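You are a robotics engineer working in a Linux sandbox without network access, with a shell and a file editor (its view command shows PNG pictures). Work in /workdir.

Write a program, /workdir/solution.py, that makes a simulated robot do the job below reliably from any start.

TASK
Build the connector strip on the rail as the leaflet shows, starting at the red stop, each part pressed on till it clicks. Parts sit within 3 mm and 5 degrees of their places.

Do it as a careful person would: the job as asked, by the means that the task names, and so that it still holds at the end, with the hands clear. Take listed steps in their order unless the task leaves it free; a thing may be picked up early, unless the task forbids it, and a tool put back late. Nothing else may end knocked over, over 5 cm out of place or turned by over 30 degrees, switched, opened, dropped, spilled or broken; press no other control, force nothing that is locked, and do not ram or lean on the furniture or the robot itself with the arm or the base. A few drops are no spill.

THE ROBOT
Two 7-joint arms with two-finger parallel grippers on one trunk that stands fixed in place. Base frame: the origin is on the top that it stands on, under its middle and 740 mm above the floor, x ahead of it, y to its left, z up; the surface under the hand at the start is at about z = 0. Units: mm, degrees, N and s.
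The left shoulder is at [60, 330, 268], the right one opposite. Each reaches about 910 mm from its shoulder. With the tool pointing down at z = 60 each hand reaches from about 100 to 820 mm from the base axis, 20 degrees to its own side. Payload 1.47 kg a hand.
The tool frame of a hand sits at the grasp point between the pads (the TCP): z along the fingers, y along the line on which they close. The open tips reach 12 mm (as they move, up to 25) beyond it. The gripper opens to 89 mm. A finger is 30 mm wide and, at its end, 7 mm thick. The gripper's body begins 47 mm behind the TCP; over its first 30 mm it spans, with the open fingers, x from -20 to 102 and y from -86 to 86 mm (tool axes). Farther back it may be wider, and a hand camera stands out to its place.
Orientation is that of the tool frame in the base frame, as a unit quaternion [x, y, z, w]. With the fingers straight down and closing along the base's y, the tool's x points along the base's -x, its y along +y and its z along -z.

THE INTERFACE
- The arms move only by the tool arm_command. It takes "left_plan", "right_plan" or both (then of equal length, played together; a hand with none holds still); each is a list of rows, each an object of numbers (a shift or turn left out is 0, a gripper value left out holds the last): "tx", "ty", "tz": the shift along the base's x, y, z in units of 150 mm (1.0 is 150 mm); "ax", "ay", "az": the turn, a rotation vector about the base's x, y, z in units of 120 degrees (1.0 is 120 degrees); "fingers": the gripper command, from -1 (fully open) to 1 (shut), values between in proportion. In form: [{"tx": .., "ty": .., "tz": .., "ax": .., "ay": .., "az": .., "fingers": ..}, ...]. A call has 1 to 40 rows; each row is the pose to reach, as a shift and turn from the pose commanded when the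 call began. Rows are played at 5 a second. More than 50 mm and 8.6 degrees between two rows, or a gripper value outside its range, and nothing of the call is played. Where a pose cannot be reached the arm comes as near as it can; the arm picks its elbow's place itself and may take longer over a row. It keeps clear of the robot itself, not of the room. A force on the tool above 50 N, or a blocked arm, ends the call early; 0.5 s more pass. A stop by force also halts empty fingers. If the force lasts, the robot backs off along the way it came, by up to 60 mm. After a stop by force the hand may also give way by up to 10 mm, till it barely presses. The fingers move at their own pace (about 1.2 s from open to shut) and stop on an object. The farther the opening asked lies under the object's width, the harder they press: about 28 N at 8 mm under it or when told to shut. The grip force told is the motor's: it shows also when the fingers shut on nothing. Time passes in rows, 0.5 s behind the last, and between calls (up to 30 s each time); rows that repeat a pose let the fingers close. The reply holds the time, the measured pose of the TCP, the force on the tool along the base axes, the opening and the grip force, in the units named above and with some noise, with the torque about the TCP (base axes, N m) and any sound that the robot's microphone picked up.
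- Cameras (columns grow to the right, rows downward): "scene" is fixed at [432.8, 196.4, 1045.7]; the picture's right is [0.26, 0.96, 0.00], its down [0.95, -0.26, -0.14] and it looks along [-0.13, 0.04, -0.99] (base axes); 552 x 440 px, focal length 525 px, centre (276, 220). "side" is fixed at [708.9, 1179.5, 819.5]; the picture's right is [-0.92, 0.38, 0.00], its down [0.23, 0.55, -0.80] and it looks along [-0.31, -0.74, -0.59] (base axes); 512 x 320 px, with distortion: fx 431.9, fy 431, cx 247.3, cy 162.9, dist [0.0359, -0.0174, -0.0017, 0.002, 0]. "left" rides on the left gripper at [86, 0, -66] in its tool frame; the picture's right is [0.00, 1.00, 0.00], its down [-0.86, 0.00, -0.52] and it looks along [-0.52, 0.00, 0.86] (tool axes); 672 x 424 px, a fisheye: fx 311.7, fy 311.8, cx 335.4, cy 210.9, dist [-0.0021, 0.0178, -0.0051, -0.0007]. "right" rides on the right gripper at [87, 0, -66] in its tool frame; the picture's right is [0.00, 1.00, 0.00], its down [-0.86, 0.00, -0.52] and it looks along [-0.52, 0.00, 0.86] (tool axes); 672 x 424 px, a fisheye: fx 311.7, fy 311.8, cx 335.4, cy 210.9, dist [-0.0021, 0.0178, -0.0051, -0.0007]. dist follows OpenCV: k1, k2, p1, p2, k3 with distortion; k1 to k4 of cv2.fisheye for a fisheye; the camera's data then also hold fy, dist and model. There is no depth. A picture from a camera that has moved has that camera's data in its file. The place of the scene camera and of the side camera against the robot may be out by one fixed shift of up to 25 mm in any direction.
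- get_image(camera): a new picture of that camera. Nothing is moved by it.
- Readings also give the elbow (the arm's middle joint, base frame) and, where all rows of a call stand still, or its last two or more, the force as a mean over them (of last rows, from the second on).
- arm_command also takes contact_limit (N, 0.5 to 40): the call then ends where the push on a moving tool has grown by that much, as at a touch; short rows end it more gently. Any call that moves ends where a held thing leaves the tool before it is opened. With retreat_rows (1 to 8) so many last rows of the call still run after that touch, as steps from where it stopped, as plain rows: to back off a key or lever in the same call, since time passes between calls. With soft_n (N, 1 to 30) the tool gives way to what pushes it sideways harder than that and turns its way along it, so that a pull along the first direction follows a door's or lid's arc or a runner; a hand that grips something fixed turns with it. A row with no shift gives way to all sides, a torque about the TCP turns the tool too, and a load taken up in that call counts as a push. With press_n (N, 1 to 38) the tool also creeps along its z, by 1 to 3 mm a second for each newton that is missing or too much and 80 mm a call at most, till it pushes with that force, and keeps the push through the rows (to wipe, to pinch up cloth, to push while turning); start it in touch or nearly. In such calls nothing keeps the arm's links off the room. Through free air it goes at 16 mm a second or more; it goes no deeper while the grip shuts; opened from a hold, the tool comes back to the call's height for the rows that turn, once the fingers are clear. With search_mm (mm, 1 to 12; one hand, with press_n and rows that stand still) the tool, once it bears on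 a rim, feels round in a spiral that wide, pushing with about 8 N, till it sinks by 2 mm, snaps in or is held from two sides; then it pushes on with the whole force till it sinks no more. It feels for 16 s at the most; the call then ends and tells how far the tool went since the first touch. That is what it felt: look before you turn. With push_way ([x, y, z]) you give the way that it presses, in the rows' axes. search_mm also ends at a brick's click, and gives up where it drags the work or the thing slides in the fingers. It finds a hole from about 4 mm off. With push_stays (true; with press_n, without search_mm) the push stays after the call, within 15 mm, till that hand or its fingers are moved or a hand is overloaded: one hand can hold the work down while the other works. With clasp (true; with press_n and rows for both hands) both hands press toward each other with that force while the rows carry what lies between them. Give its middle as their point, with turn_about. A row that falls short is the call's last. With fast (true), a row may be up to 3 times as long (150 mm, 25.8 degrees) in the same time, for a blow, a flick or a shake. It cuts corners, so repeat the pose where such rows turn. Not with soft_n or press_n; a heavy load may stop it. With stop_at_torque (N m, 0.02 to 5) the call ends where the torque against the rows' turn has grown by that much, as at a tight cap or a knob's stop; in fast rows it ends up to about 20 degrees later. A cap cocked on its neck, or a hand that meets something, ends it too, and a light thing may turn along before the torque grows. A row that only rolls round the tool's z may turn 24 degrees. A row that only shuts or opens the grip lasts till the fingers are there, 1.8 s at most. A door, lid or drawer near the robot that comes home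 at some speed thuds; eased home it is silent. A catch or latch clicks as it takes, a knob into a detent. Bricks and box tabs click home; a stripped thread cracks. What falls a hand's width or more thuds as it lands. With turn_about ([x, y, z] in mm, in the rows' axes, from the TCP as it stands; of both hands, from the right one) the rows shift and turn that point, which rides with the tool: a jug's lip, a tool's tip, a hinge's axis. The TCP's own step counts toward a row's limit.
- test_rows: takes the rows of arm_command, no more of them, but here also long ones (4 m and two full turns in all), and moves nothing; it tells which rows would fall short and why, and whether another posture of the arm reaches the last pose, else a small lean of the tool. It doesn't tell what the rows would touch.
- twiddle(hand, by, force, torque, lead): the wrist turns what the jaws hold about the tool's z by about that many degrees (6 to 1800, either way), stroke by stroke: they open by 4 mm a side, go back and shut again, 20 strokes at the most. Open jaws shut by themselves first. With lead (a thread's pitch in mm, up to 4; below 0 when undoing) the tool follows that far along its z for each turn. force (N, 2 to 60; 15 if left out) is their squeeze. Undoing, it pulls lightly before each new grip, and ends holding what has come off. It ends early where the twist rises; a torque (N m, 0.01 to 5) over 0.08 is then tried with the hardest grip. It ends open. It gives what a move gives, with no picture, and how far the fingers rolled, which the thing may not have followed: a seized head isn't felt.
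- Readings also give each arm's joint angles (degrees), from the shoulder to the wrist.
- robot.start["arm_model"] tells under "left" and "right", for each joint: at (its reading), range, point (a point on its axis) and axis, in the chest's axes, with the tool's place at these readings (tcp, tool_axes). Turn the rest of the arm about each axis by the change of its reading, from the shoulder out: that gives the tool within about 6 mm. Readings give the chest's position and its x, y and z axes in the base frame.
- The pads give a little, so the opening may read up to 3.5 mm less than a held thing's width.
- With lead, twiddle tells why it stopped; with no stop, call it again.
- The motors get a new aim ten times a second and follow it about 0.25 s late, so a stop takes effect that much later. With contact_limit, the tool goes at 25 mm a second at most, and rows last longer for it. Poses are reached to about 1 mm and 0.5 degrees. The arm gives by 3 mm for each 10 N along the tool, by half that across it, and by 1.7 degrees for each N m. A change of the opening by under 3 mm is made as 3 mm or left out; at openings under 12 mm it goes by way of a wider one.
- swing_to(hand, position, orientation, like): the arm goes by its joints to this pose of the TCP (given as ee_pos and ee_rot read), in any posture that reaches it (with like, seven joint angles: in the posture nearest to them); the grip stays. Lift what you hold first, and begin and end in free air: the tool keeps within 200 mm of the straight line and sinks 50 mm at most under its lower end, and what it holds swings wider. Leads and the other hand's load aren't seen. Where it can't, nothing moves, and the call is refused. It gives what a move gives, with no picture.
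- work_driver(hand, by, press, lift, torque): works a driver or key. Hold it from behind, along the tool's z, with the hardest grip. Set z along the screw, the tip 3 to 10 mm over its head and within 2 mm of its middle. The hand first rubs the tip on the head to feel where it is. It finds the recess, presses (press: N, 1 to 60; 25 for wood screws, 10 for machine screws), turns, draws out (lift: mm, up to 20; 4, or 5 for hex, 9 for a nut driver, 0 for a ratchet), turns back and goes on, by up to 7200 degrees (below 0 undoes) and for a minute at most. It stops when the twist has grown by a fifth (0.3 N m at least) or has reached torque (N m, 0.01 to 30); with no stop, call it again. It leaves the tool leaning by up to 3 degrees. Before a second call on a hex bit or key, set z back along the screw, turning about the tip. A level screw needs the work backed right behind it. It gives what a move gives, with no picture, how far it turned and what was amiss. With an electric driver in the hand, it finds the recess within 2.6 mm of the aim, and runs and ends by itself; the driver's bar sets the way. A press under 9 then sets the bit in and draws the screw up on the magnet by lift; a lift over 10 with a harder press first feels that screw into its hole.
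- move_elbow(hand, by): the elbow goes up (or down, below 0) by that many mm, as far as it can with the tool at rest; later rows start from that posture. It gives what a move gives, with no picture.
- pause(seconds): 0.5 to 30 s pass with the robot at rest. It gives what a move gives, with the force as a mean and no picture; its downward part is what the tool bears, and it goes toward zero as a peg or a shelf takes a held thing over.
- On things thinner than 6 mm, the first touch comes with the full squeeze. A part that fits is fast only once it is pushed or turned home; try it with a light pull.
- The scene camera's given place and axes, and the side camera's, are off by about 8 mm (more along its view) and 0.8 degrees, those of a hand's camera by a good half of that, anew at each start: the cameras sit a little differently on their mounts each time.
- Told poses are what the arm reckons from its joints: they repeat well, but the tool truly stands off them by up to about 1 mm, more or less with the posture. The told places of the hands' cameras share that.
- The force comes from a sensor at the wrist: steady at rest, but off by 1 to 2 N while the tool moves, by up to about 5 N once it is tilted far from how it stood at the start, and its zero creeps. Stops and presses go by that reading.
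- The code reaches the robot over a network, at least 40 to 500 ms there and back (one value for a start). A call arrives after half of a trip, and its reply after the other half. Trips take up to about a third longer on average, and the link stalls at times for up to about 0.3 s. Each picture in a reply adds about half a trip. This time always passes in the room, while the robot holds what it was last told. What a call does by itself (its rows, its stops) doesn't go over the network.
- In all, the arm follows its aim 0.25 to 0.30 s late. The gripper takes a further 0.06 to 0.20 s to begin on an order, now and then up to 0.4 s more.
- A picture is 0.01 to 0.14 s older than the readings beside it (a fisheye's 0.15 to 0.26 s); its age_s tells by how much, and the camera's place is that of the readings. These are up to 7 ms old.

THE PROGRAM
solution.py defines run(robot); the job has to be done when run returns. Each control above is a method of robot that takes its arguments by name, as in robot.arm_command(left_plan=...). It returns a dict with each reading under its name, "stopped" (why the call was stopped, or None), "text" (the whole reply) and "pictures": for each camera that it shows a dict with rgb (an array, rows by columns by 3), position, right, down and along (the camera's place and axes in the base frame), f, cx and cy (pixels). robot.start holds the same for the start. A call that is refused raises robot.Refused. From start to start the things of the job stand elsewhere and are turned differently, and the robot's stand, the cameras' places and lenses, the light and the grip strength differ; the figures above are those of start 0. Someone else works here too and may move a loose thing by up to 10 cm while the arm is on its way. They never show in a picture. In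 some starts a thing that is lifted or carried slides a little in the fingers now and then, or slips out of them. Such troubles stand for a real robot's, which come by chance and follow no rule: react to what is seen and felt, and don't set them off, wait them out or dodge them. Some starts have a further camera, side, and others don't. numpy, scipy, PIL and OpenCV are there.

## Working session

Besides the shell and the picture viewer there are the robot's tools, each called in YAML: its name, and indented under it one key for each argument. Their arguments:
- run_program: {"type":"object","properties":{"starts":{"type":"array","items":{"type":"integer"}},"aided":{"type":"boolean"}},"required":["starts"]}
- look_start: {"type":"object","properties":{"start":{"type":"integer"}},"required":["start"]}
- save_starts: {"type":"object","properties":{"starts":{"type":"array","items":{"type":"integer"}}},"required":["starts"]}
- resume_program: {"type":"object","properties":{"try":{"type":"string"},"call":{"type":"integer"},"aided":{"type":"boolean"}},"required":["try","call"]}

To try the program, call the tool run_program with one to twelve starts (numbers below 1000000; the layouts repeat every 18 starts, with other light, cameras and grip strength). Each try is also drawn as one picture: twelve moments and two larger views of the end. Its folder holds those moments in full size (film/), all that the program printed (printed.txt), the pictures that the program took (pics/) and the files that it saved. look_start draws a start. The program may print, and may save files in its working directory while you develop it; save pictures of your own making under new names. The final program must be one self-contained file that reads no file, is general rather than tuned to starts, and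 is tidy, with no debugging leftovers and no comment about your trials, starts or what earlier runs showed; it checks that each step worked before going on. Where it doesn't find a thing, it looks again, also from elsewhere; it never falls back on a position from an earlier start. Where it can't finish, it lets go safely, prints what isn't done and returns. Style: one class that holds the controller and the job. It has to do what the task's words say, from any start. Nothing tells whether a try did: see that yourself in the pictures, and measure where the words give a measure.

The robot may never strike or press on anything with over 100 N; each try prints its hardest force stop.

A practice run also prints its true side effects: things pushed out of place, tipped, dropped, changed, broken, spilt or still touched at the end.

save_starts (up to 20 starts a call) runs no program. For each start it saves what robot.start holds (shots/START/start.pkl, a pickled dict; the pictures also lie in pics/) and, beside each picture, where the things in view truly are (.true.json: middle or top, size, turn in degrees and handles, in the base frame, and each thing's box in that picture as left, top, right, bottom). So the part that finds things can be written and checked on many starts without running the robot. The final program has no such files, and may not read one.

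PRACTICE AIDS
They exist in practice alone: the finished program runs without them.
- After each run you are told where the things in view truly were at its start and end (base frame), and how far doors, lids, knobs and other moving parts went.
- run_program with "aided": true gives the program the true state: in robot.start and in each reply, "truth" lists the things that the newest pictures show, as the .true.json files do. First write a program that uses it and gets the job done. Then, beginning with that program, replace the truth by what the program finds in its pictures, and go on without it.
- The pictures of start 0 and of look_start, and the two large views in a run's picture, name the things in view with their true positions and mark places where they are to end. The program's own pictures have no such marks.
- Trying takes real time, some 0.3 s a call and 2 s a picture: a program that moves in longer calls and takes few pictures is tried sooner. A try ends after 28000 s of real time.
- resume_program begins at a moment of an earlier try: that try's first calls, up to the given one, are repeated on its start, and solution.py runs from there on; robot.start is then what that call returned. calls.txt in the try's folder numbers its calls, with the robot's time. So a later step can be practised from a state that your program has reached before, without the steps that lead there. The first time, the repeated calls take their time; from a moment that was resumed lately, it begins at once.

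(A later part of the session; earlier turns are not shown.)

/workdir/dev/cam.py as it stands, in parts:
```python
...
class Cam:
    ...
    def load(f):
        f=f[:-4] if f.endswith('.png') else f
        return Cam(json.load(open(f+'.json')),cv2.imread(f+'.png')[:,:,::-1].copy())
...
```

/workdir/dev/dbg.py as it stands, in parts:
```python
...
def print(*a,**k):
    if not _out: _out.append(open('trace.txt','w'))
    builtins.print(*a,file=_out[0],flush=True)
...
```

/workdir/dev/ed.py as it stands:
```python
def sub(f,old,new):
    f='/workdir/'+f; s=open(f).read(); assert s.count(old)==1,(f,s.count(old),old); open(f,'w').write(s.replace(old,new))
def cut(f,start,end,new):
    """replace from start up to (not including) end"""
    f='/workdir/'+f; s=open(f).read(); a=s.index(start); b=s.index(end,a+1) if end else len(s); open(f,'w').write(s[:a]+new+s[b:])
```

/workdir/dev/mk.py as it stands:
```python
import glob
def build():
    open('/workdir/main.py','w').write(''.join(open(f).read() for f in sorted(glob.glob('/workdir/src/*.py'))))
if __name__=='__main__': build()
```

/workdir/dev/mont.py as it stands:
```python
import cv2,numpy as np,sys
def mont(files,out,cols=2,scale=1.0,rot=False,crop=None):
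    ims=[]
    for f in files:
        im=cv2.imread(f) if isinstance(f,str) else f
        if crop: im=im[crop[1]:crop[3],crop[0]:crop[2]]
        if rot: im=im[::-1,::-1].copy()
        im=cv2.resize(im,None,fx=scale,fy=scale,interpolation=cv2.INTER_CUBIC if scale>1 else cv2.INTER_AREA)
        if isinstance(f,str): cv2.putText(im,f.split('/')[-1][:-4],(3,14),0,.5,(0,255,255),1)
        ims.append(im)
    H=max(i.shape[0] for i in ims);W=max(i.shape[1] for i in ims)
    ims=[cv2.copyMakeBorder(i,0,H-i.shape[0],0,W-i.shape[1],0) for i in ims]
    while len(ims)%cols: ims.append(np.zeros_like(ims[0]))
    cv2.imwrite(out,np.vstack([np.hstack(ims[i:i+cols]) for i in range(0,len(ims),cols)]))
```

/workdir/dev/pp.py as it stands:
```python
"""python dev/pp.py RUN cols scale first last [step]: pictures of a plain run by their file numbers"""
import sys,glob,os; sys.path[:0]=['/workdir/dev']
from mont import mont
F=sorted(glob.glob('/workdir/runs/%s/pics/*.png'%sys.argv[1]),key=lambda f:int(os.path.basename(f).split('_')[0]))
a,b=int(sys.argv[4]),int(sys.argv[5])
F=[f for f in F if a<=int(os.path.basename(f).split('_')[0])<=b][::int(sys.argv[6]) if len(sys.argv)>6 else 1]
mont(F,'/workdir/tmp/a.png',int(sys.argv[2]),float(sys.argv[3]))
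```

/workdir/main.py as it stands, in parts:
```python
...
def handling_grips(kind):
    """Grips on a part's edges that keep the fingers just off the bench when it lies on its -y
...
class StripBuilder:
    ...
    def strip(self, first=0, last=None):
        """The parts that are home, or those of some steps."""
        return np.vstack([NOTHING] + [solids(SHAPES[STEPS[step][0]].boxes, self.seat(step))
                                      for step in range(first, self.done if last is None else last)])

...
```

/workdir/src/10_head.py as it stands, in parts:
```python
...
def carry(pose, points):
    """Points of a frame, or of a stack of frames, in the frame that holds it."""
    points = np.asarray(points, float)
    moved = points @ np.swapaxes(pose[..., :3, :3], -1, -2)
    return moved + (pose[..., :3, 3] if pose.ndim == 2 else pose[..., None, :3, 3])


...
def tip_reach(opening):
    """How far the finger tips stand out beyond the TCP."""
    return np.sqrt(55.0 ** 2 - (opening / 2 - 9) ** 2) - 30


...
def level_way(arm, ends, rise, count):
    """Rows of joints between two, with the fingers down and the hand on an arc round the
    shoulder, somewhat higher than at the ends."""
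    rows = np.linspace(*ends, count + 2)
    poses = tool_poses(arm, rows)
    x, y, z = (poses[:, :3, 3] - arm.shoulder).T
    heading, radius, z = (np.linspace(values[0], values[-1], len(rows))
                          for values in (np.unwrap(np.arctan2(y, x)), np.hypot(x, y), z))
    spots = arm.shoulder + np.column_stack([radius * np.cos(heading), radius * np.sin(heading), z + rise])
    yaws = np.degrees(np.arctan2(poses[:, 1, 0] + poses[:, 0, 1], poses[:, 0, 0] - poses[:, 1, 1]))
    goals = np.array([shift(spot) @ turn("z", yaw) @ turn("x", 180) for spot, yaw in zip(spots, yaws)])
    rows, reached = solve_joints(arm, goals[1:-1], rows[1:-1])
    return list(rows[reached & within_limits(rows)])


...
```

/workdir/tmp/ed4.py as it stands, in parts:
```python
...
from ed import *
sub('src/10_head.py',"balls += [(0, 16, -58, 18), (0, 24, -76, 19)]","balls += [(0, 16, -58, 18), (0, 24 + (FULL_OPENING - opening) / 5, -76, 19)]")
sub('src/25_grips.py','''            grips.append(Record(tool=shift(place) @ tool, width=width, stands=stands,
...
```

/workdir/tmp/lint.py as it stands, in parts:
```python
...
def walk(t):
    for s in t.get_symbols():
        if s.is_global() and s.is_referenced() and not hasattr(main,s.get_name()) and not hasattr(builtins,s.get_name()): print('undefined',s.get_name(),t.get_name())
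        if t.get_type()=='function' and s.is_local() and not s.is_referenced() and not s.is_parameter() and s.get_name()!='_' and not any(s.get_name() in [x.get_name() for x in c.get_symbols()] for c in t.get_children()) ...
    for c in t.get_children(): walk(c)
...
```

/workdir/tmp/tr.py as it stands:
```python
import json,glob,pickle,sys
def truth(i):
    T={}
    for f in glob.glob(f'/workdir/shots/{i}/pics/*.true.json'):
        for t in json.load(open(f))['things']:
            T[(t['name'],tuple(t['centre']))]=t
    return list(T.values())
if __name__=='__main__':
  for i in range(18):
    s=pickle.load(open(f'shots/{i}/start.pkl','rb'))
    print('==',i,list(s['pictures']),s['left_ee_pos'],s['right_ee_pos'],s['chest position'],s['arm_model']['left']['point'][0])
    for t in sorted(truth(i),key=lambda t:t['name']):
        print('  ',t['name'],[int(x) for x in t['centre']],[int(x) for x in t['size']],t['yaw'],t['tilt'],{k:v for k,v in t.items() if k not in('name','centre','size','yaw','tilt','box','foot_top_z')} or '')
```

```bash
cd /workdir; sed -n 165,400p src/35_look.py
```

```text
        hide(view, solids([RAIL, SCALE, *screws], self.rail), ("pale",), 2)
        hide(view, solids([PLATE, RAIL], self.rail), ("black",), 2)
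        hide(view, solids([STOP], self.rail), margin=2)
        slots = [(along - length / 2, along + length / 2, -width / 2, width / 2, top - 1, top)
                 for along, length, width, *_ in (form.slot for form in SHAPES.values() if form.slot)]
        hide(view, solids([HOLDER, HOLDER_LUGS], holder), ("pale", "black"), 2.5,
             solids([(x0 + 3, x1 - 3, y0 + 3, y1 - 3, top, top + 0.1)], holder))
        hide(view, solids(slots, holder), ("black",), 2)

    def mask_surroundings(self, view):
        """Hides what could be taken for a loose part: fixtures, the strip, what is off the bench."""
        if not view.subtracted:
            self.mask_fixtures(view)
        left, right, front, back = BENCH
        hide(view, self.strip(), margin=2)
        hide(view, solids([(-9e4, left + 25, -9e4, 9e4, -9, 1), (right - 25, 9e4, -9e4, 9e4, -9, 1),
                           (-9e4, 9e4, -9e4, front + 15, -9, 1), (-9e4, 9e4, back - 25, 9e4, -9, 1)],
                          self.rail))
        if self.held is not None:
            held = solids(SHAPES[self.held.kind].boxes, self.tips(self.working), 5)
            view.screens = np.vstack([view.screens, held])
            hide(view, held)

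    def agreement(self, view, kind, pose):
        """How much of a part at this pose would show, and how much of that has its colours."""
        pixels = project(view, carry(pose, corners(SHAPES[kind].boxes).reshape(-1, 3)))
        if not in_picture(view, pixels).all():
            return 0.0, 0.0
        eye, (rows, columns) = view.pose[:3, 3], np.nonzero(silhouette(view, kind, pose))
        depth = np.linalg.norm(pose[:3, 3] - eye) - 25
        points = eye + rays(view, np.column_stack([columns, rows])) * depth
        labels, screens = view.labels[rows, columns], np.vstack([view.screens, self.strip()])
        shown = labels[(labels != HIDDEN) & ~blocked(eye, points, screens)]
        return (len(shown) / max(len(labels), 1),
                np.isin(shown, own_colours(kind)).sum() / max(len(shown), 1))

    def notice(self, view, measured=None):
        """Brings the list of loose parts up to date with what this view shows; returns what
        may be a part but lies in no usual way."""
        self.mask_surroundings(view)
        eye, explained = view.pose[:3, 3], np.zeros(view.labels.shape, np.uint8)
        for part in list(self.loose):
            shown, agrees = self.agreement(view, part.kind, part.pose)
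            reach = np.linalg.norm(middle_of(part) - eye)
            plain = (part is not measured and reach < min(520, 2.2 * eye[2]) and middle_of(part)[2] < 36
                     and (part.pose[2, 2] < 0.99 or part.kind != "marker tag")
                     and not blocked(eye, middle_of(part), self.others(part), 8))
            if plain and shown > 0.6 and agrees < 0.4:
                self.forget(part)
            elif not plain or shown < 0.85 or agrees > 0.7 and reach > 0.6 * part.reach:
                explained |= silhouette(view, part.kind, part.pose)
        explained = cv2.dilate(explained, np.ones((5, 5), np.uint8)) > 0
        kinds, suspects = {step[0] for step in STEPS[self.done:]}, []
        for colour in sorted({SHAPES[kind].colour for kind in kinds}):
            same = sorted(kind for kind in kinds if SHAPES[kind].colour == colour)
            own = (view.labels == COLOURS.index(colour)) & ~explained
            own = cv2.morphologyEx(own.astype(np.uint8), cv2.MORPH_OPEN, np.ones((3, 3), np.uint8))
            count, blobs, sizes, centres = cv2.connectedComponentsWithStats(own)
            for number in range(1, count):
                spot = on_level(view, centres[number], 10)
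                reach = np.linalg.norm(spot - eye)
                area = sizes[number, cv2.CC_STAT_AREA] * (reach / view.focal[0]) ** 2
                if not 120 < area < 7000 or reach > 560 or eye[2] < 0.5 * reach:
                    continue
                blob = blobs == number
                blob |= (cv2.dilate(blob.astype(np.uint8), np.ones((3, 3), np.uint8),
                                    iterations=int(13 * view.focal[0] / reach)) > 0
                         ) & np.isin(view.labels, own_colours(same[0])[1:]) & ~explained
                part = match_blob(window_on(view, blob, 25), same)
                if part is None:
                    continue
                part = loose_part(part.kind, part.pose, part.mark, reach)
                if part.mark > 0.68 and self.agreement(view, part.kind, part.pose)[0] > 0.6:
                    self.record(part)
                else:
                    suspects.append(part)
        return suspects

    def record(self, part):
        """Adds a part to the list, in place of what was thought to lie there."""
        self.loose = [other for other in self.loose
                      if np.linalg.norm(middle_of(other) - middle_of(part))
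                      > (24 if SHAPES[other.kind].colour == SHAPES[part.kind].colour else 10)] + [part]
        same = [other for other in self.loose if other.kind == part.kind]
        if len(same) > [step[0] for step in STEPS[self.done:]].count(part.kind):
            self.forget(max(same, key=lambda other: other.reach / 1000 - other.mark
                            - 0.15 * (other is part)))

    def forget(self, part):
        self.loose = [other for other in self.loose if other is not part]

    def look_over(self, target, ranges, slants):
        """A view of a spot through the camera of a hand that gets there, or None."""
        for hand in sorted(HANDS, key=lambda hand: hand != self.working):
            if self.viewpoints(hand, target, ranges, slants):
                self.use(hand)
                view = self.look_at(hand, target, ranges, slants)
                if view is not None:
                    return view
        return None

    def sweep(self, near, ranges, slants):
        """Views of the whole bench, from a spot outward."""
        cells = carry(self.rail, patch(-500, 500, -260, 400, 0, 55))
        cells = cells[distance(cells + UP * 10, np.vstack([self.furniture(), self.trunk()])) > 12]
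        while len(cells):
            cell = cells[np.linalg.norm(cells - near, axis=1).argmin()]
            gaps = np.linalg.norm(cells - cell, axis=1)
            crowd = cells[gaps < 170]
            view = self.look_over(crowd.mean(0) if len(crowd) > 3 else cell, ranges, slants)
            cells = cells[gaps > 60]
            if view is not None:
                eye, around = view.pose[:3, 3], cells[:, None] + rim(0, 0, 0, 0, 8, 30, 1)
                clear = in_picture(view, project(view, around)) & ~blocked(eye, around, view.screens)
                cells = cells[~clear.all(1) | (np.linalg.norm(cells - eye, axis=1) > 1.35 * ranges[0])]
                yield view

    def survey(self, near, suspects=()):
        """Looks for the missing parts near a spot; at first, and whenever the next step has no
        part, all over the bench."""
        suspects, by_rail = list(suspects), self.surveyed and distance(near, self.jigs()[:1]) < 90
        self.dismissed = [spot for spot in self.dismissed if np.linalg.norm(spot - near) > 100]
        for ranges, slants in (((340,), (0, 22)), ((230,), (20, 40))) if self.wanted() else ():
            for count, view in enumerate(self.sweep(near, ranges, slants)):
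                suspects = self.notice(view) + suspects
                if self.surveyed and count < 2:
                    self.follow_up(suspects, near, 220, 1, 0.6)
                    if by_rail and not count:
                        self.search_rail()
                    self.follow_up(suspects, near, 220, 2, 0)
                if not self.wanted() or self.surveyed and count and self.candidates():
                    self.surveyed = True
                    return
            by_rail = self.surveyed = True
            self.follow_up(suspects, near, 900, 4, 0.25)
            if self.candidates():
                return

    def candidates(self):
        """The known parts for the next step, the readiest first."""
        seat = self.seat(self.done)[:3, 3]
        parts = [part for part in self.loose if part.kind == STEPS[self.done][0]]
        return sorted(parts, key=lambda part: (
            part.pose[2, 2] < 0.99, part.reach > 150, np.linalg.norm(middle_of(part) - seat)))

    def wanted_like(self, kind):
        """The missing kinds that have the colour of this one."""
        return sorted({other for other in self.wanted() if SHAPES[other].colour == SHAPES[kind].colour})

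    def follow_up(self, suspects, near, within, most, least_mark):
        """Inspects the likeliest of the suspects round a spot that could be a missing part."""
        ranked = sorted(suspects,
                        key=lambda part: np.linalg.norm(middle_of(part) - near) - 700 * part.mark)
        for suspect in ranked:
            spot, kinds = middle_of(suspect), self.wanted_like(suspect.kind)
            known = self.dismissed + [middle_of(part) for part in self.loose
                                      if SHAPES[part.kind].colour == SHAPES[suspect.kind].colour]
            if (most and kinds and suspect.mark >= least_mark and np.linalg.norm(spot - near) < within
                    and all(np.linalg.norm(spot - other) > 30 for other in known)):
                self.dismissed.append(spot)
                self.inspect(suspect, kinds)
                most -= 1

    def search_rail(self):
        """Looks for missing parts on and beside the rail, by what has changed since it was bare."""
        if not self.wanted():
            return
        self.use(self.backdrops[0][0])
        self.set_fingers(self.working, FULL_OPENING)
        views = [self.sight(hand, view) for hand, view in self.backdrops
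                 if self.travel(hand, view.joints)]
        for kind in sorted(set(self.wanted())) if len(views) > 1 else ():
            if kind in self.wanted():
                self.identify(views, loose_part(kind, self.rail), self.wanted_like(kind), (150, 62, 48))

    def screened(self, view, part):
        """The view, told what else may stand in front of a part."""
        screens = np.vstack([view.screens, self.jigs(), self.strip(), self.others(part)])
        return Record(**{**vars(view), "screens": screens})

    def is_unsure(self, part):
        """Whether a part was seen poorly, or is so near something else that it may rest on it."""
        things = np.vstack([self.jigs(), self.strip(), self.trunk(), self.furniture(),
                            self.others(part)])
        return not part.inspected and (
            part.mark < 0.76 or distance(carry(part.pose, EDGES[part.kind][0]), things).min() < 3)

    def windows_on(self, views, part, radii):
        """For each view: the pixels of a part's colours round it that no other part explains."""
        spot, colours = middle_of(part), own_colours(part.kind)
        alike = [other for other in self.loose if set(own_colours(other.kind)) & set(colours)]
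        for view in views:
            self.mask_surroundings(view)
            for other in alike:
                mask = silhouette(view, other.kind, other.pose).astype(np.uint8)
                view.labels[cv2.dilate(mask, None, iterations=2) > 0] = HIDDEN
        for radius in radii:
            windows = []
            for view in views:
                off = np.cross(rays(view, all_pixels(view)), spot - view.pose[:3, 3])
                blob = (np.linalg.norm(off, axis=-1) < radius) & np.isin(view.labels, colours)
                blob = cv2.morphologyEx(blob.astype(np.uint8), cv2.MORPH_OPEN, None)
                _, pieces, sizes, _ = cv2.connectedComponentsWithStats(blob)
                sizes = np.r_[0, sizes[1:, cv2.CC_STAT_AREA]]
                if sizes.max() > 80:
                    blob = sizes[pieces] >= sizes.max() * (1 if radius > 100 else 0.03)
                    windows.append(window_on(self.screened(view, part), blob, 70))
            if len(windows) < 2:
                return []
            spot = meeting_point(windows)
        return windows

    def nests(self):
        """The kinds and poses of parts that have dropped into the next seat or into their slots."""
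        return [(STEPS[self.done][0], shift(1.5 * UP) @ self.seat(self.done))] + [
            (kind, self.slot(kind)) for kind, _, _ in STEPS[self.done:] if SHAPES[kind].slot]

    def inspect(self, part, kinds):
        """Measures a part, or what may be one of these kinds, from several sides; puts what
        is found on the list in its place."""
        part.inspected, sight = True, (middle_of(part), (165, 210), (0, 20, 40))
        counts = {hand: len(self.viewpoints(hand, *sight)) for hand in HANDS}
        hand = max(HANDS, key=lambda hand: min(counts[hand], 25) + 8 * (hand == self.working))
        if counts[hand] < 2:
            return
        self.use(hand)
        views = list(itertools.islice(self.views_around(hand, *sight), 4))
        if len(views) > 1:
            self.forget(part)
            self.identify(views, part, kinds, (62, 48))

    def identify(self, views, part, kinds, radii):
        """Lists what the views show of these kinds, within so many mm of a guess."""
        for kind, nest in self.nests():
            if kind in kinds and np.linalg.norm((nest[:3, 3] - middle_of(part))[:2]) < radii[0] - 25:
                pose, support = fit_resting([self.screened(view, part) for view in views], kind, nest)
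```

```bash
cd /workdir; rm tmp/t10_*.txt; cat > tmp/t11.py <<'E'
import sys; sys.path[:0]=['dev','tmp']
import sim,t9
_truth=sim.truth
def truth(i):
    T=_truth(i)
    if i==4: T=T+[dict(name='plug-in bridge',size=[27,8,27],centre=[-26,107,4],yaw=68)]
    return T
sim.truth=truth
exec(open('tmp/t10.py').read())
E
time (for g in "4 0 1 3 6" "8 9 12 14 15 4"; do OMP_NUM_THREADS=1 timeout 550 python tmp/t11.py $([ "${g:0:1}" = 4 ] && echo 0 || echo 1) $g > "tmp/t10_${g// /_}.txt" 2>&1 & done; wait); cat tmp/t10_*.txt
```

```text
4 done 13 27s en carries 31 legs 42 sweep 49 z>250: 1 zmax 264 over [] ends [] cpu 1 max 1
0 done 13 32s re carries 30 legs 51 sweep 50 z>250: 0 zmax 239 over [] ends [] cpu 3 max 2
1 done 13 26s ne carries 30 legs 50 sweep 48 z>250: 0 zmax 225 over [] ends [] cpu 2 max 0
3 done 13 31s ma carries 33 legs 53 sweep 58 z>250: 0 zmax 204 over [] ends [] cpu 3 max 1
6 done 13 45s bl carries 29 legs 49 sweep 52 z>250: 1 zmax 257 over [] ends [] cpu 2 max 1
8 done 13 31s en carries 30 legs 49 sweep 43 z>250: 1 zmax 260 over [] ends [] cpu 1 max 0
9 done 13 30s en carries 31 legs 51 sweep 47 z>250: 0 zmax 224 over [] ends [] cpu 4 max 4
12 done 13 30s e carries 33 legs 50 sweep 49 z>250: 1 zmax 260 over [] ends [] cpu 1 max 0
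14 done 13 26s m carries 31 legs 49 sweep 47 z>250: 0 zmax 217 over [] ends [] cpu 1 max 0
15 done 13 26s b carries 26 legs 49 sweep 64 z>250: 1 zmax 264 over [] ends [] cpu 7 max 3
4 done 13 21s en carries 28 legs 44 sweep 49 z>250: 0 zmax 231 over [] ends [] cpu 2 max 1
real	2m46.063s
user	5m15.510s
sys	0m9.638s
```

```bash
cd /workdir; python dev/mk.py; awk 'length>105{print FILENAME": "FNR}' main.py; python -m pyflakes main.py 2>&1 | head; cp main.py solution.py; cp main.py tmp/final_v3.py; diff tmp/final_v2.py main.py | grep -c '^[<>]'
```

```text
main.py: 316
python3.13: No module named pyflakes
39
```

run_program:
  starts: [238,239,241,247,236,250]

```text
start 238: the program ran to its end; ended at 2413 s after 1658 calls; force stops 0; side effects: none; picture: runs/039_start238/film.png
truly, at the start (base frame, mm): end clamp middle [336.0, 390.0, 6.0], turned 15.0 degrees; phase terminal middle [669.0, 248.0, 8.0], turned 78.0 degrees; phase terminal middle [202.0, 289.0, 8.0], turned 173.0 degrees; phase terminal middle [600.0, 421.0, 8.0], turned -93.0 degrees; partition plate middle [267.0, 65.0, 34.0], turned -135.0 degrees; neutral terminal middle [491.0, 198.0, 8.0], turned 36.0 degrees; neutral terminal middle [428.0, 134.0, 8.0], turned -46.0 degrees; earth terminal middle [333.0, 21.0, 8.0], turned -71.0 degrees; earth terminal middle [375.0, 71.0, 8.0], turned -86.0 degrees; end clamp middle [97.0, 73.0, 6.0], turned -167.0 degrees; plug-in bridge middle [387.0, 288.0, 7.0], turned 98.0 degrees; plug-in bridge middle [-26.0, 107.0, 4.0], turned 68.0 degrees; marker tag middle [200.0, -139.0, 6.0], turned 55.0 degrees; leaflet middle [525.0, -64.0, 133.0], turned -148.0 degrees
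truly, at the end (base frame, mm): end clamp middle [324.0, 261.0, 41.0], turned 45.0 degrees; phase terminal middle [293.0, 229.0, 45.0], turned -135.0 degrees; phase terminal middle [314.0, 251.0, 45.0], turned -135.0 degrees; phase terminal middle [304.0, 240.0, 45.0], turned 45.0 degrees; partition plate middle [286.0, 222.0, 49.0], turned -135.0 degrees; neutral terminal middle [268.0, 204.0, 45.0], turned 45.0 degrees; neutral terminal middle [279.0, 215.0, 45.0], turned -135.0 degrees; earth terminal middle [246.0, 182.0, 45.0], turned 45.0 degrees; earth terminal middle [257.0, 193.0, 45.0], turned -135.0 degrees; end clamp middle [236.0, 173.0, 41.0], turned 45.0 degrees; plug-in bridge middle [304.0, 240.0, 72.0], turned 45.0 degrees; plug-in bridge middle [273.0, 210.0, 72.0], turned 45.0 degrees; marker tag middle [236.0, 173.0, 67.0], turned 45.0 degrees; leaflet middle [525.0, -64.0, 133.0], turned -148.0 degrees
setback with 2 of 13 parts home: the part slipped out of the fingers
setback with 7 of 13 parts home: the part slipped out of the fingers
setback with 7 of 13 parts home: the part slipped out of the fingers
setback with 8 of 13 parts home: the part slipped out of the fingers
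setback with 10 of 13 parts home: the part slipped out of the fingers
setback with 11 of 13 parts home: the part slipped out of the fingers
setback with 11 of 13 parts home: the part slipped out of the fingers
setback with 11 of 13 parts home: the part is not where it was
setback with 12 of 13 parts home: the pins did not find their slots
setback with 12 of 13 parts home: the part slipped out of the fingers
the strip is built: every part has clicked home

start 239: the program ran to its end; ended at 1780 s after 1060 calls; force stops 0; side effects: none; picture: runs/039_start239/film.png
truly, at the start (base frame, mm): end clamp middle [308.0, 506.0, 6.0], turned 139.0 degrees; phase terminal middle [11.0, 134.0, 8.0], turned 168.0 degrees; phase terminal middle [373.0, 384.0, 8.0], turned -179.0 degrees; phase terminal middle [278.0, 354.0, 8.0], turned -30.0 degrees; partition plate middle [293.0, 85.0, 34.0], turned -90.0 degrees; neutral terminal middle [375.0, -82.0, 8.0], turned 127.0 degrees; neutral terminal middle [222.0, 496.0, 8.0], turned -68.0 degrees; earth terminal middle [369.0, 215.0, 8.0], turned -95.0 degrees; earth terminal middle [138.0, 234.0, 26.0], turned 174.0 degrees; end clamp middle [376.0, -195.0, 6.0], turned 15.0 degrees; plug-in bridge middle [261.0, 192.0, 4.0], turned 45.0 degrees; plug-in bridge middle [86.0, 106.0, 4.0], turned 159.0 degrees; marker tag middle [154.0, -149.0, 6.0], turned 71.0 degrees; leaflet middle [546.0, 132.0, 133.0], turned -85.0 degrees
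truly, at the end (base frame, mm): end clamp middle [195.0, 264.0, 41.0], turned 90.0 degrees; phase terminal middle [195.0, 234.0, 45.0], turned -90.0 degrees; phase terminal middle [195.0, 219.0, 45.0], turned -90.0 degrees; phase terminal middle [195.0, 250.0, 45.0], turned 90.0 degrees; partition plate middle [195.0, 209.0, 49.0], turned -90.0 degrees; neutral terminal middle [195.0, 184.0, 45.0], turned -90.0 degrees; neutral terminal middle [195.0, 199.0, 45.0], turned -90.0 degrees; earth terminal middle [195.0, 153.0, 45.0], turned -90.0 degrees; earth terminal middle [195.0, 168.0, 45.0], turned -90.0 degrees; end clamp middle [195.0, 139.0, 41.0], turned -90.0 degrees; plug-in bridge middle [195.0, 234.0, 72.0], turned -90.0 degrees; plug-in bridge middle [195.0, 191.0, 72.0], turned -90.0 degrees; marker tag middle [195.0, 139.0, 67.0], turned 90.0 degrees
setback with 1 of 13 parts home: the part slipped out of the fingers
the strip is built: every part has clicked home

start 241: the program ran to its end; ended at 1621 s after 1094 calls; force stops 0; side effects: none; picture: runs/039_start241/film.png
truly, at the start (base frame, mm): end clamp middle [539.0, 345.0, 6.0], turned -36.0 degrees; phase terminal middle [395.0, 104.0, 8.0], turned 26.0 degrees; phase terminal middle [478.0, 295.0, 8.0], turned 154.0 degrees; phase terminal middle [298.0, 389.0, 8.0], turned 75.0 degrees; partition plate middle [267.0, 65.0, 34.0], turned -135.0 degrees; neutral terminal middle [114.0, 55.0, 8.0], turned 149.0 degrees; neutral terminal middle [464.0, 154.0, 8.0], turned 55.0 degrees; earth terminal middle [431.0, 370.0, 8.0], turned 158.0 degrees; earth terminal middle [52.0, 123.0, 8.0], turned -162.0 degrees; end clamp middle [400.0, 228.0, 6.0],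 turned 37.0 degrees; plug-in bridge middle [253.0, 316.0, 4.0], turned -8.0 degrees; plug-in bridge middle [191.0, -144.0, 4.0], turned 115.0 degrees; marker tag middle [287.0, 108.0, 7.0], turned 45.0 degrees; leaflet middle [553.0, -14.0, 133.0], turned -142.0 degrees
truly, at the end (base frame, mm): end clamp middle [236.0, 173.0, 41.0], turned 45.0 degrees; phase terminal middle [304.0, 240.0, 45.0], turned -135.0 degrees; phase terminal middle [293.0, 229.0, 45.0], turned -135.0 degrees; phase terminal middle [314.0, 251.0, 45.0], turned 45.0 degrees; partition plate middle [286.0, 222.0, 49.0], turned -135.0 degrees; neutral terminal middle [279.0, 215.0, 45.0], turned 45.0 degrees; neutral terminal middle [268.0, 204.0, 45.0], turned 45.0 degrees; earth terminal middle [246.0, 182.0, 45.0], turned 45.0 degrees; earth terminal middle [257.0, 193.0, 45.0], turned 45.0 degrees; end clamp middle [324.0, 261.0, 41.0], turned 45.0 degrees; plug-in bridge middle [304.0, 240.0, 72.0], turned 45.0 degrees; plug-in bridge middle [273.0, 210.0, 72.0], turned -134.0 degrees; marker tag middle [236.0, 173.0, 67.0], turned -135.0 degrees; leaflet middle [553.0, -14.0, 133.0], turned -142.0 degrees
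setback with 0 of 13 parts home: the fingers touched something on their way down
setback with 3 of 13 parts home: the part is not where it was
setback with 5 of 13 parts home: the part slipped out of the fingers
setback with 5 of 13 parts home: the part slipped out of the fingers
the strip is built: every part has clicked home

start 247: the program ran to its end; ended at 1738 s after 1111 calls; force stops 0; side effects: none; picture: runs/039_start247/film.png
truly, at the start (base frame, mm): end clamp middle [265.0, 404.0, 6.0], turned -93.0 degrees; phase terminal middle [290.0, 293.0, 8.0], turned 138.0 degrees; phase terminal middle [142.0, 464.0, 8.0], turned -172.0 degrees; phase terminal middle [284.0, 497.0, 8.0], turned 164.0 degrees; partition plate middle [293.0, 85.0, 34.0], turned -90.0 degrees; neutral terminal middle [374.0, 285.0, 8.0], turned 177.0 degrees; neutral terminal middle [483.0, 402.0, 8.0], turned 0.0 degrees; earth terminal middle [391.0, 383.0, 8.0], turned -85.0 degrees; earth terminal middle [261.0, -218.0, 8.0], turned 125.0 degrees; end clamp middle [156.0, -43.0, 6.0], turned -70.0 degrees; plug-in bridge middle [158.0, 360.0, 4.0], turned -83.0 degrees; plug-in bridge middle [217.0, -113.0, 4.0], turned -126.0 degrees; marker tag middle [362.0, 215.0, 6.0], turned 19.0 degrees; leaflet middle [535.0, 117.0, 133.0], turned -87.0 degrees
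truly, at the end (base frame, mm): end clamp middle [195.0, 264.0, 41.0], turned 90.0 degrees; phase terminal middle [195.0, 250.0, 45.0], turned -90.0 degrees; phase terminal middle [195.0, 234.0, 45.0], turned -90.0 degrees; phase terminal middle [195.0, 219.0, 45.0], turned -90.0 degrees; partition plate middle [195.0, 209.0, 49.0], turned -90.0 degrees; neutral terminal middle [195.0, 199.0, 45.0], turned -90.0 degrees; neutral terminal middle [195.0, 184.0, 45.0], turned 90.0 degrees; earth terminal middle [195.0, 168.0, 45.0], turned 90.0 degrees; earth terminal middle [195.0, 153.0, 45.0], turned -90.0 degrees; end clamp middle [195.0, 139.0, 41.0], turned -90.0 degrees; plug-in bridge middle [195.0, 234.0, 72.0], turned -90.0 degrees; plug-in bridge middle [195.0, 191.0, 72.0], turned 90.0 degrees; marker tag middle [195.0, 139.0, 67.0], turned -90.0 degrees
the strip is built: every part has clicked home

start 236: the program ran to its end; ended at 2900 s after 1538 calls; force stops 0; side effects: none; picture: runs/039_start236/film.png
truly, at the start (base frame, mm): end clamp middle [439.0, 447.0, 6.0], turned -110.0 degrees; phase terminal middle [544.0, 398.0, 8.0], turned -165.0 degrees; phase terminal middle [384.0, 164.0, 8.0], turned -47.0 degrees; phase terminal middle [490.0, 235.0, 8.0], turned -119.0 degrees; partition plate middle [267.0, 65.0, 34.0], turned -135.0 degrees; neutral terminal middle [126.0, 130.0, 8.0], turned -113.0 degrees; neutral terminal middle [179.0, 247.0, 8.0], turned 141.0 degrees; earth terminal middle [225.0, 364.0, 8.0], turned 38.0 degrees; earth terminal middle [64.0, -112.0, 8.0], turned 65.0 degrees; end clamp middle [277.0, 315.0, 6.0], turned -171.0 degrees; plug-in bridge middle [321.0, 7.0, 4.0],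 turned 38.0 degrees; plug-in bridge middle [318.0, 124.0, 4.0], turned 170.0 degrees; marker tag middle [329.0, -161.0, 6.0], turned 122.0 degrees; leaflet middle [575.0, 8.0, 133.0], turned -140.0 degrees
truly, at the end (base frame, mm): end clamp middle [236.0, 173.0, 41.0], turned 45.0 degrees; phase terminal middle [293.0, 229.0, 45.0], turned 45.0 degrees; phase terminal middle [314.0, 251.0, 45.0], turned -135.0 degrees; phase terminal middle [304.0, 240.0, 45.0], turned 45.0 degrees; partition plate middle [286.0, 222.0, 49.0], turned -135.0 degrees; neutral terminal middle [268.0, 204.0, 45.0], turned -135.0 degrees; neutral terminal middle [279.0, 215.0, 45.0], turned -135.0 degrees; earth terminal middle [257.0, 193.0, 45.0], turned 45.0 degrees; earth terminal middle [246.0, 182.0, 45.0], turned -135.0 degrees; end clamp middle [324.0, 261.0, 41.0], turned 45.0 degrees; plug-in bridge middle [304.0, 240.0, 72.0], turned -135.0 degrees; plug-in bridge middle [273.0, 210.0, 72.0], turned -135.0 degrees; marker tag middle [236.0, 173.0, 67.0], turned 45.0 degrees; leaflet middle [575.0, 8.0, 133.0], turned -140.0 degrees
setback with 1 of 13 parts home: there is no way to the part's next place
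setback with 6 of 13 parts home: the part slipped out of the fingers
setback with 6 of 13 parts home: the part slipped out of the fingers
setback with 8 of 13 parts home: the part slipped out of the fingers
setback with 12 of 13 parts home: the part slipped out of the fingers
setback with 12 of 13 parts home: the part slipped out of the fingers
setback with 12 of 13 parts home: the pins did not find their slots
setback with 12 of 13 parts home: the part slipped out of the fingers
setback with 12 of 13 parts home: the pins did not find their slots
the strip is built: every part has clicked home

start 250: the program ran to its end; ended at 1514 s after 1017 calls; force stops 0; side effects: none; picture: runs/039_start250/film.png
truly, at the start (base frame, mm): end clamp middle [631.0, 329.0, 6.0], turned -129.0 degrees; phase terminal middle [433.0, 314.0, 8.0], turned 119.0 degrees; phase terminal middle [507.0, 453.0, 8.0], turned -19.0 degrees; phase terminal middle [277.0, 420.0, 8.0], turned -62.0 degrees; partition plate middle [267.0, 65.0, 34.0], turned -135.0 degrees; neutral terminal middle [371.0, 377.0, 8.0], turned -68.0 degrees; neutral terminal middle [477.0, 245.0, 8.0], turned 123.0 degrees; earth terminal middle [473.0, 128.0, 8.0], turned -108.0 degrees; earth terminal middle [141.0, 103.0, 8.0], turned 154.0 degrees; end clamp middle [114.0, -118.0, 6.0], turned -167.0 degrees; plug-in bridge middle [396.0, 59.0, 4.0], turned -77.0 degrees; plug-in bridge middle [237.0, 256.0, 7.0], turned -87.0 degrees; marker tag middle [400.0, 221.0, 6.0], turned -2.0 degrees; leaflet middle [569.0, 3.0, 133.0], turned -136.0 degrees
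truly, at the end (base frame, mm): end clamp middle [324.0, 261.0, 41.0], turned 45.0 degrees; phase terminal middle [314.0, 251.0, 45.0], turned -135.0 degrees; phase terminal middle [293.0, 229.0, 45.0], turned 45.0 degrees; phase terminal middle [304.0, 240.0, 45.0], turned 45.0 degrees; partition plate middle [286.0, 222.0, 49.0], turned -135.0 degrees; neutral terminal middle [279.0, 215.0, 45.0], turned 45.0 degrees; neutral terminal middle [268.0, 204.0, 45.0], turned 45.0 degrees; earth terminal middle [246.0, 182.0, 45.0], turned 45.0 degrees; earth terminal middle [257.0, 193.0, 45.0], turned -135.0 degrees; end clamp middle [236.0, 173.0, 41.0], turned 45.0 degrees; plug-in bridge middle [304.0, 240.0, 72.0], turned -135.0 degrees; plug-in bridge middle [273.0, 210.0, 72.0], turned -135.0 degrees; marker tag middle [236.0, 173.0, 67.0], turned -135.0 degrees; leaflet middle [569.0, 3.0, 133.0], turned -136.0 degrees
setback with 0 of 13 parts home: the fingers touched something on their way down
the strip is built: every part has clicked home
```

```bash
cd /workdir; ls runs/039_start236/pics/*.png | sed 's/.*\///; s/_.*//' | sort -n | tail -75 | tr '\n' ' '; echo; ls runs/039_start238/pics/*.png | sed 's/.*\///; s/_.*//' | sort -n | tail -60 | tr '\n' ' '; python - <<'E'
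for r,a in(('236',1060),('238',1330)):
    L=[l.split() for l in open(f'runs/039_start{r}/calls.txt')]
    print('\n'+''.join((f' [{l[0]}]' if int(l[0])%50==0 else '')+l[3][0] for l in L[a:]))
E
```

```text
807 814 820 856 859 873 876 880 884 889 895 904 907 915 928 931 935 940 972 975 983 996 999 1006 1011 1036 1039 1046 1058 1062 1069 1072 1085 1088 1092 1096 1099 1140 1143 1149 1163 1166 1177 1180 1220 1223 1230 1234 1237 1253 1256 1265 1269 1272 1283 1290 1293 1302 1305 1403 1411 1414 1426 1429 1542 1546 1549 1557 1560 1577 1581 1585 1589 1592 1608 
1022 1025 1078 1082 1091 1097 1105 1108 1119 1123 1126 1135 1146 1149 1162 1165 1253 1258 1262 1266 1270 1274 1277 1285 1298 1301 1312 1315 1326 1329 1335 1339 1342 1398 1401 1412 1423 1426 1439 1442 1547 1551 1554 1564 1569 1572 1591 1595 1598 1607 1621 1624 1632 1635 1693 1696 1701 1706 1709 1726 
aaaaaaaaaaspgapgaaaspgaaaaaasasssspgapg [1100]aaaassssspgapgaaaaaaaaaaaaaaaaaaaaaaaaaaaaaaaaaaaa [1150]spgapgaaaaapgaspgapgaaaaaaaaaaaasspgapgaaaaaspgasp [1200]gapgaaasssaaspgsssaspgapgaaasssspgapgaaaaaaaaaaaaa [1250]aaaaaaaaaaaaaaaaaaaaaaaaaaaaaaaaaaaaaaaaaaaaaaaaaa [1300]aaaaaaaaaaaaaaaaaaaaaaaassaaasspgsasssspgapgaaaaaa [1350]assspgapgaaaaaaaaaaaaaaaaaaaaaaaaaaaaaaaaaaaaaaaaa [1400]aaaaaaaaaaaaaaaaaaaaaaaaaaaaaaaaaaaaaaaaaaaaaaaaaa [1450]aaaaaaassssaaaaaaaspgaspgapgaaassspgapgaaaaaaaaaas [1500]sssspgapgaapgaspgapgaaaaaaaaaaaaaspgsss

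apgaaassssspgaaaaaa [1350]asspgapgaaasssssssspgapgaaaaaaaaaaaaaaaaaaaaaaaaaa [1400]aaaaaaaaaaaaaaaaaaaaaaaaaaaaaaaaaaaaaaaaaaaaaaaaaa [1450]aaaaaaaaaaaaaaaaassaaaaaaspgaspgapgaaassaaspgaspga [1500]pgaaaaasaaaaaaaaaaspgaspgapgaaasssspgaaaaaaaassssp [1550]gapgaaaasspgapgaaaaaaaaaaaaaaaaaaaaaaaaaaaaaaaaaaa [1600]aaaaaaaaaaaaaaaaaaaspgapgaaapgasspgapgaaaaaaaaaaaa [1650]aaspgsss
```

```bash
cd /workdir; python dev/pp.py 039_start236 5 0.5 1253 1560
```

```text
(no output)
```

View /workdir/tmp/a.png

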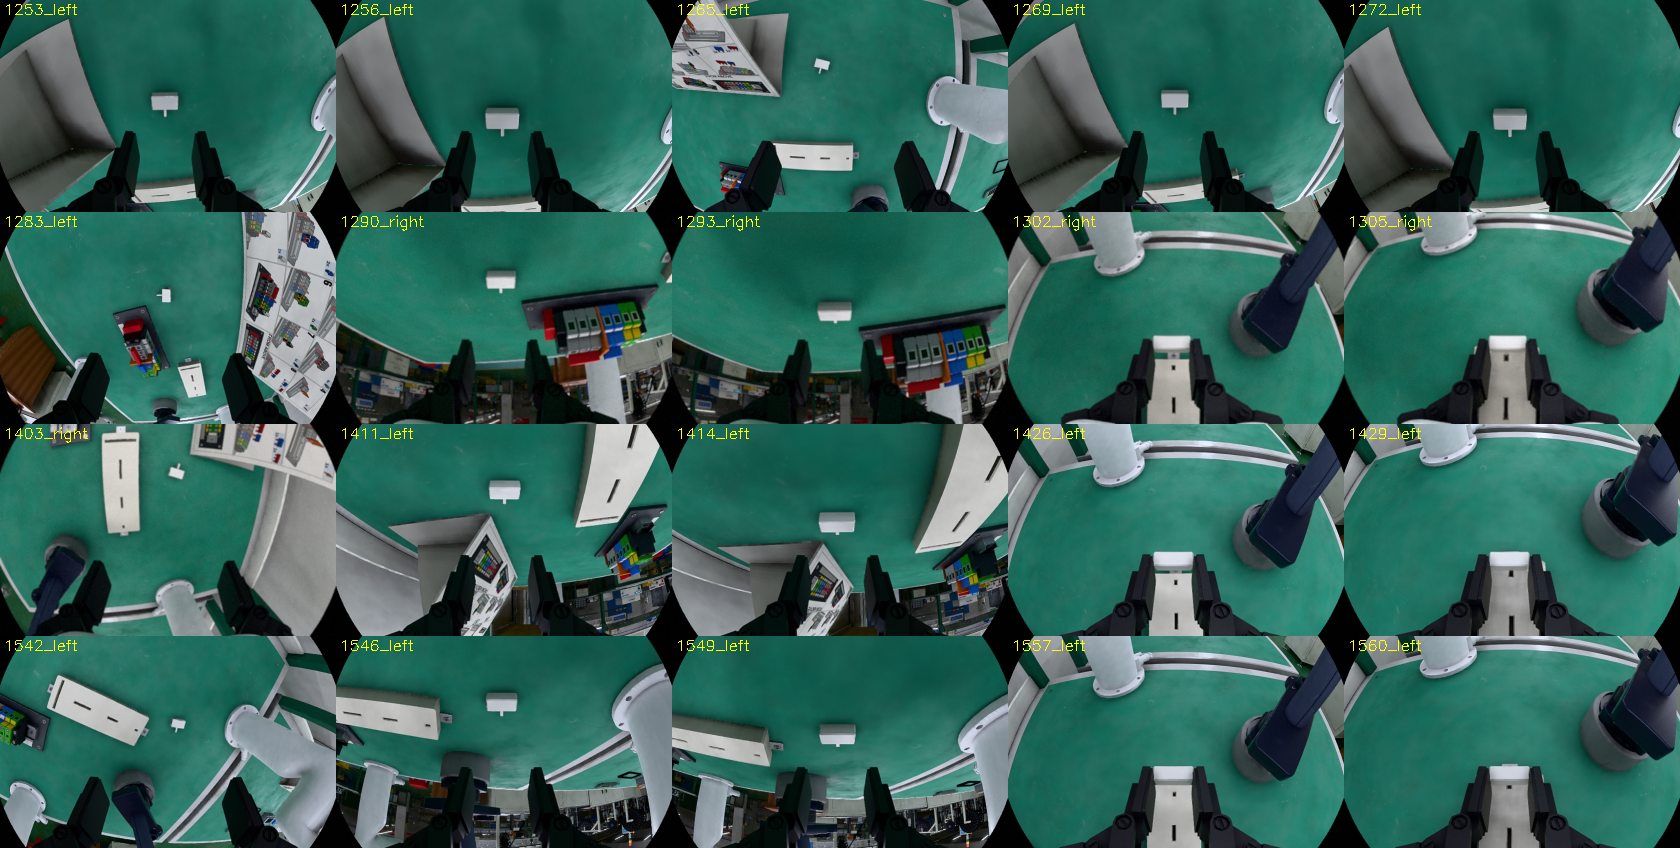

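```bash
cd /workdir; python - <<'E'
import cv2,glob,json,numpy as np
np.set_printoptions(precision=2,suppress=True)
ims=[]
for r,ns in(('236',(1305,1429,1560)),('238',(1442,1635))):
  for n in ns:
    f=glob.glob(f'runs/039_start{r}/pics/{n}_*.png')[0]; im=cv2.imread(f); d=json.load(open(f[:-4]+'.json'))
    print(f,np.array(d['position']),np.array(d['along']),np.array(d['right']))
    c=cv2.resize(im[200:380,256:416],None,fx=2.4,fy=2.4,interpolation=cv2.INTER_CUBIC); cv2.putText(c,f'{r} {n}',(5,20),0,0.7,(0,255,255),2); ims.append(c)
cv2.imwrite('tmp/a.png',np.hstack(ims))
E
python - <<'E'
import sys; sys.path[:0]=['/workdir/dev']
from sim import *
for g in handling_grips('marker tag'):
    if g.stands: print(g.tool[:3,3].round(1),g.tool[:3,2].round(2),g.tool[:3,0].round(2),'cost %.2f'%g.cost, 'part in tool',np.linalg.inv(g.tool)[:3,3].round(1),carry(np.linalg.inv(g.tool),(0,0,21)).round(1))
print(tip_reach(30))
E
```

```text
runs/039_start236/pics/1305_right.png [171.8 -29.6 168.9] [-0.34 -0.34 -0.87] [-0.71  0.7   0.  ]
runs/039_start236/pics/1429_left.png [173.2 -30.6 168.9] [-0.34 -0.34 -0.88] [-0.7   0.71 -0.  ]
runs/039_start236/pics/1560_left.png [172.1 -29.7 170. ] [-0.34 -0.34 -0.88] [-0.71  0.71  0.  ]
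runs/039_start238/pics/1442_left.png [234.9  33.6  80. ] [-0.62 -0.62 -0.49] [ 0.71 -0.71 -0.  ]
runs/039_start238/pics/1635_left.png [234.3  34.4  79.8] [-0.62 -0.62 -0.48] [ 0.71 -0.71 -0.  ]
[ 0.  18.6 36.3] [ 0.   -0.34 -0.94] [ 0.    0.94 -0.34] cost 0.16 part in tool [-5.1  0.  40.5] [-12.3   0.   20.8]
[ 0.  20.1 36.7] [ 0.   -0.42 -0.91] [ 0.    0.91 -0.42] cost 0.19 part in tool [-2.7  0.  41.8] [-11.6   0.   22.7]
[ 0.  21.4 36.9] [ 0.   -0.5  -0.87] [ 0.    0.87 -0.5 ] cost 0.21 part in tool [-0.1  0.  42.6] [-10.6   0.   24.5]
[ 0.  24.2 36.1] [ 0.   -0.71 -0.71] [ 0.    0.71 -0.71] cost 0.32 part in tool [ 8.4  0.  42.6] [-6.4  0.  27.7]
[ 0.  25.  33.3] [ 0.   -0.87 -0.5 ] [ 0.    0.5  -0.87] cost 0.36 part in tool [16.4  0.  38.3] [-1.8  0.  27.8]
[ 0.  23.8 23.3] [ 0.   -0.97 -0.26] [ 0.    0.26 -0.97] cost 0.11 part in tool [16.3  0.  29. ] [-4.   0.  23.6]
24.671747731346578
```

View /workdir/tmp/a.png

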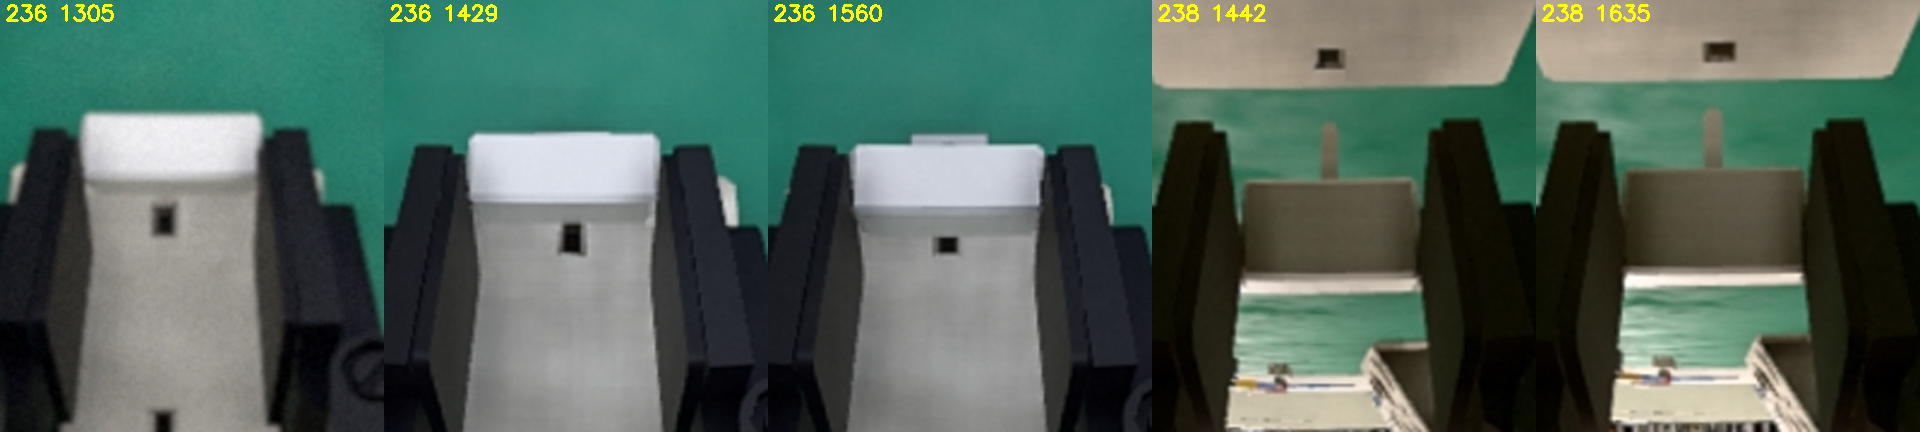

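```bash
cd /workdir; python - <<'E'
import sys; sys.path[:0]=['dev']
from ed import *
sub('src/10_head.py','''    heading, radius, z = (np.linspace(values[0], values[-1], len(rows))
                          for values in (np.unwrap(np.arctan2(y, x)), np.hypot(x, y), z))
    spots = arm.shoulder + np.column_stack([radius * np.cos(heading), radius * np.sin(heading), z + rise])
''','''    heading, radius, z = (np.linspace(values[0], values[-1], len(rows))
                          for values in (np.unwrap(np.arctan2(y, x)), np.hypot(x, y), z + rise))
    spots = arm.shoulder + np.column_stack([radius * np.cos(heading), radius * np.sin(heading), z])
''')
E
python dev/mk.py; awk 'length>105{print FILENAME": "FNR}' main.py; python - <<'E'
import ast,re,collections
s=open('/workdir/main.py').read(); t=ast.parse(s)
words=collections.Counter(re.findall(r'\w+',s))
names=[n.name for n in ast.walk(t) if isinstance(n,(ast.FunctionDef,ast.ClassDef))]+[x.id for n in t.body if isinstance(n,ast.Assign) for tg in n.targets for x in ast.walk(tg) if isinstance(x,ast.Name)]
print('unused',[n for n in names if words[n]<2]); print('classes',[n.name for n in ast.walk(t) if isinstance(n,ast.ClassDef)])
print([l.strip() for l in s.splitlines() if re.search(r'\bopen\(|imread|imwrite|pickle|truth|print\(|^import|^from',l)])
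E
head -12 main.py; python - <<'E'
for r in('236','238'):
    L=[l.split() for l in open(f'/workdir/runs/039_start{r}/calls.txt')]
    print(r,[(l[0],round(float(l[1])-float(k[1])),l[3][:5]) for k,l in zip(L,L[1:]) if float(l[1])-float(k[1])>15])
E
```

```text
unused ['run', '__init__']
classes ['StripBuilder']
["from the red stop, and z up from the bench. A part's frame has x across its width, y through", 'import itertools', 'from types import SimpleNamespace as Record', 'import cv2', 'import numpy as np', 'from scipy.optimize import least_squares', 'from scipy.spatial.transform import Rotation', 'print(f"setback with {self.done} of {len(STEPS)} parts home: {trouble}")', 'print(f"not done: step {step + 1}, the {STEPS[step][0]}")', 'print("the strip is built: every part has clicked home")']
"""Builds the connector strip of the leaflet on the mounting rail.

Lengths are in mm and poses are 4 x 4 matrices. The rail's frame has x along the rail, away
from the red stop, and z up from the bench. A part's frame has x across its width, y through
its thickness and z up from the tips of its feet or pins.
"""
import itertools
from types import SimpleNamespace as Record

import cv2
import numpy as np
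from scipy.optimize import least_squares
236 [('209', 25, 'arm_c')]
238 []
```

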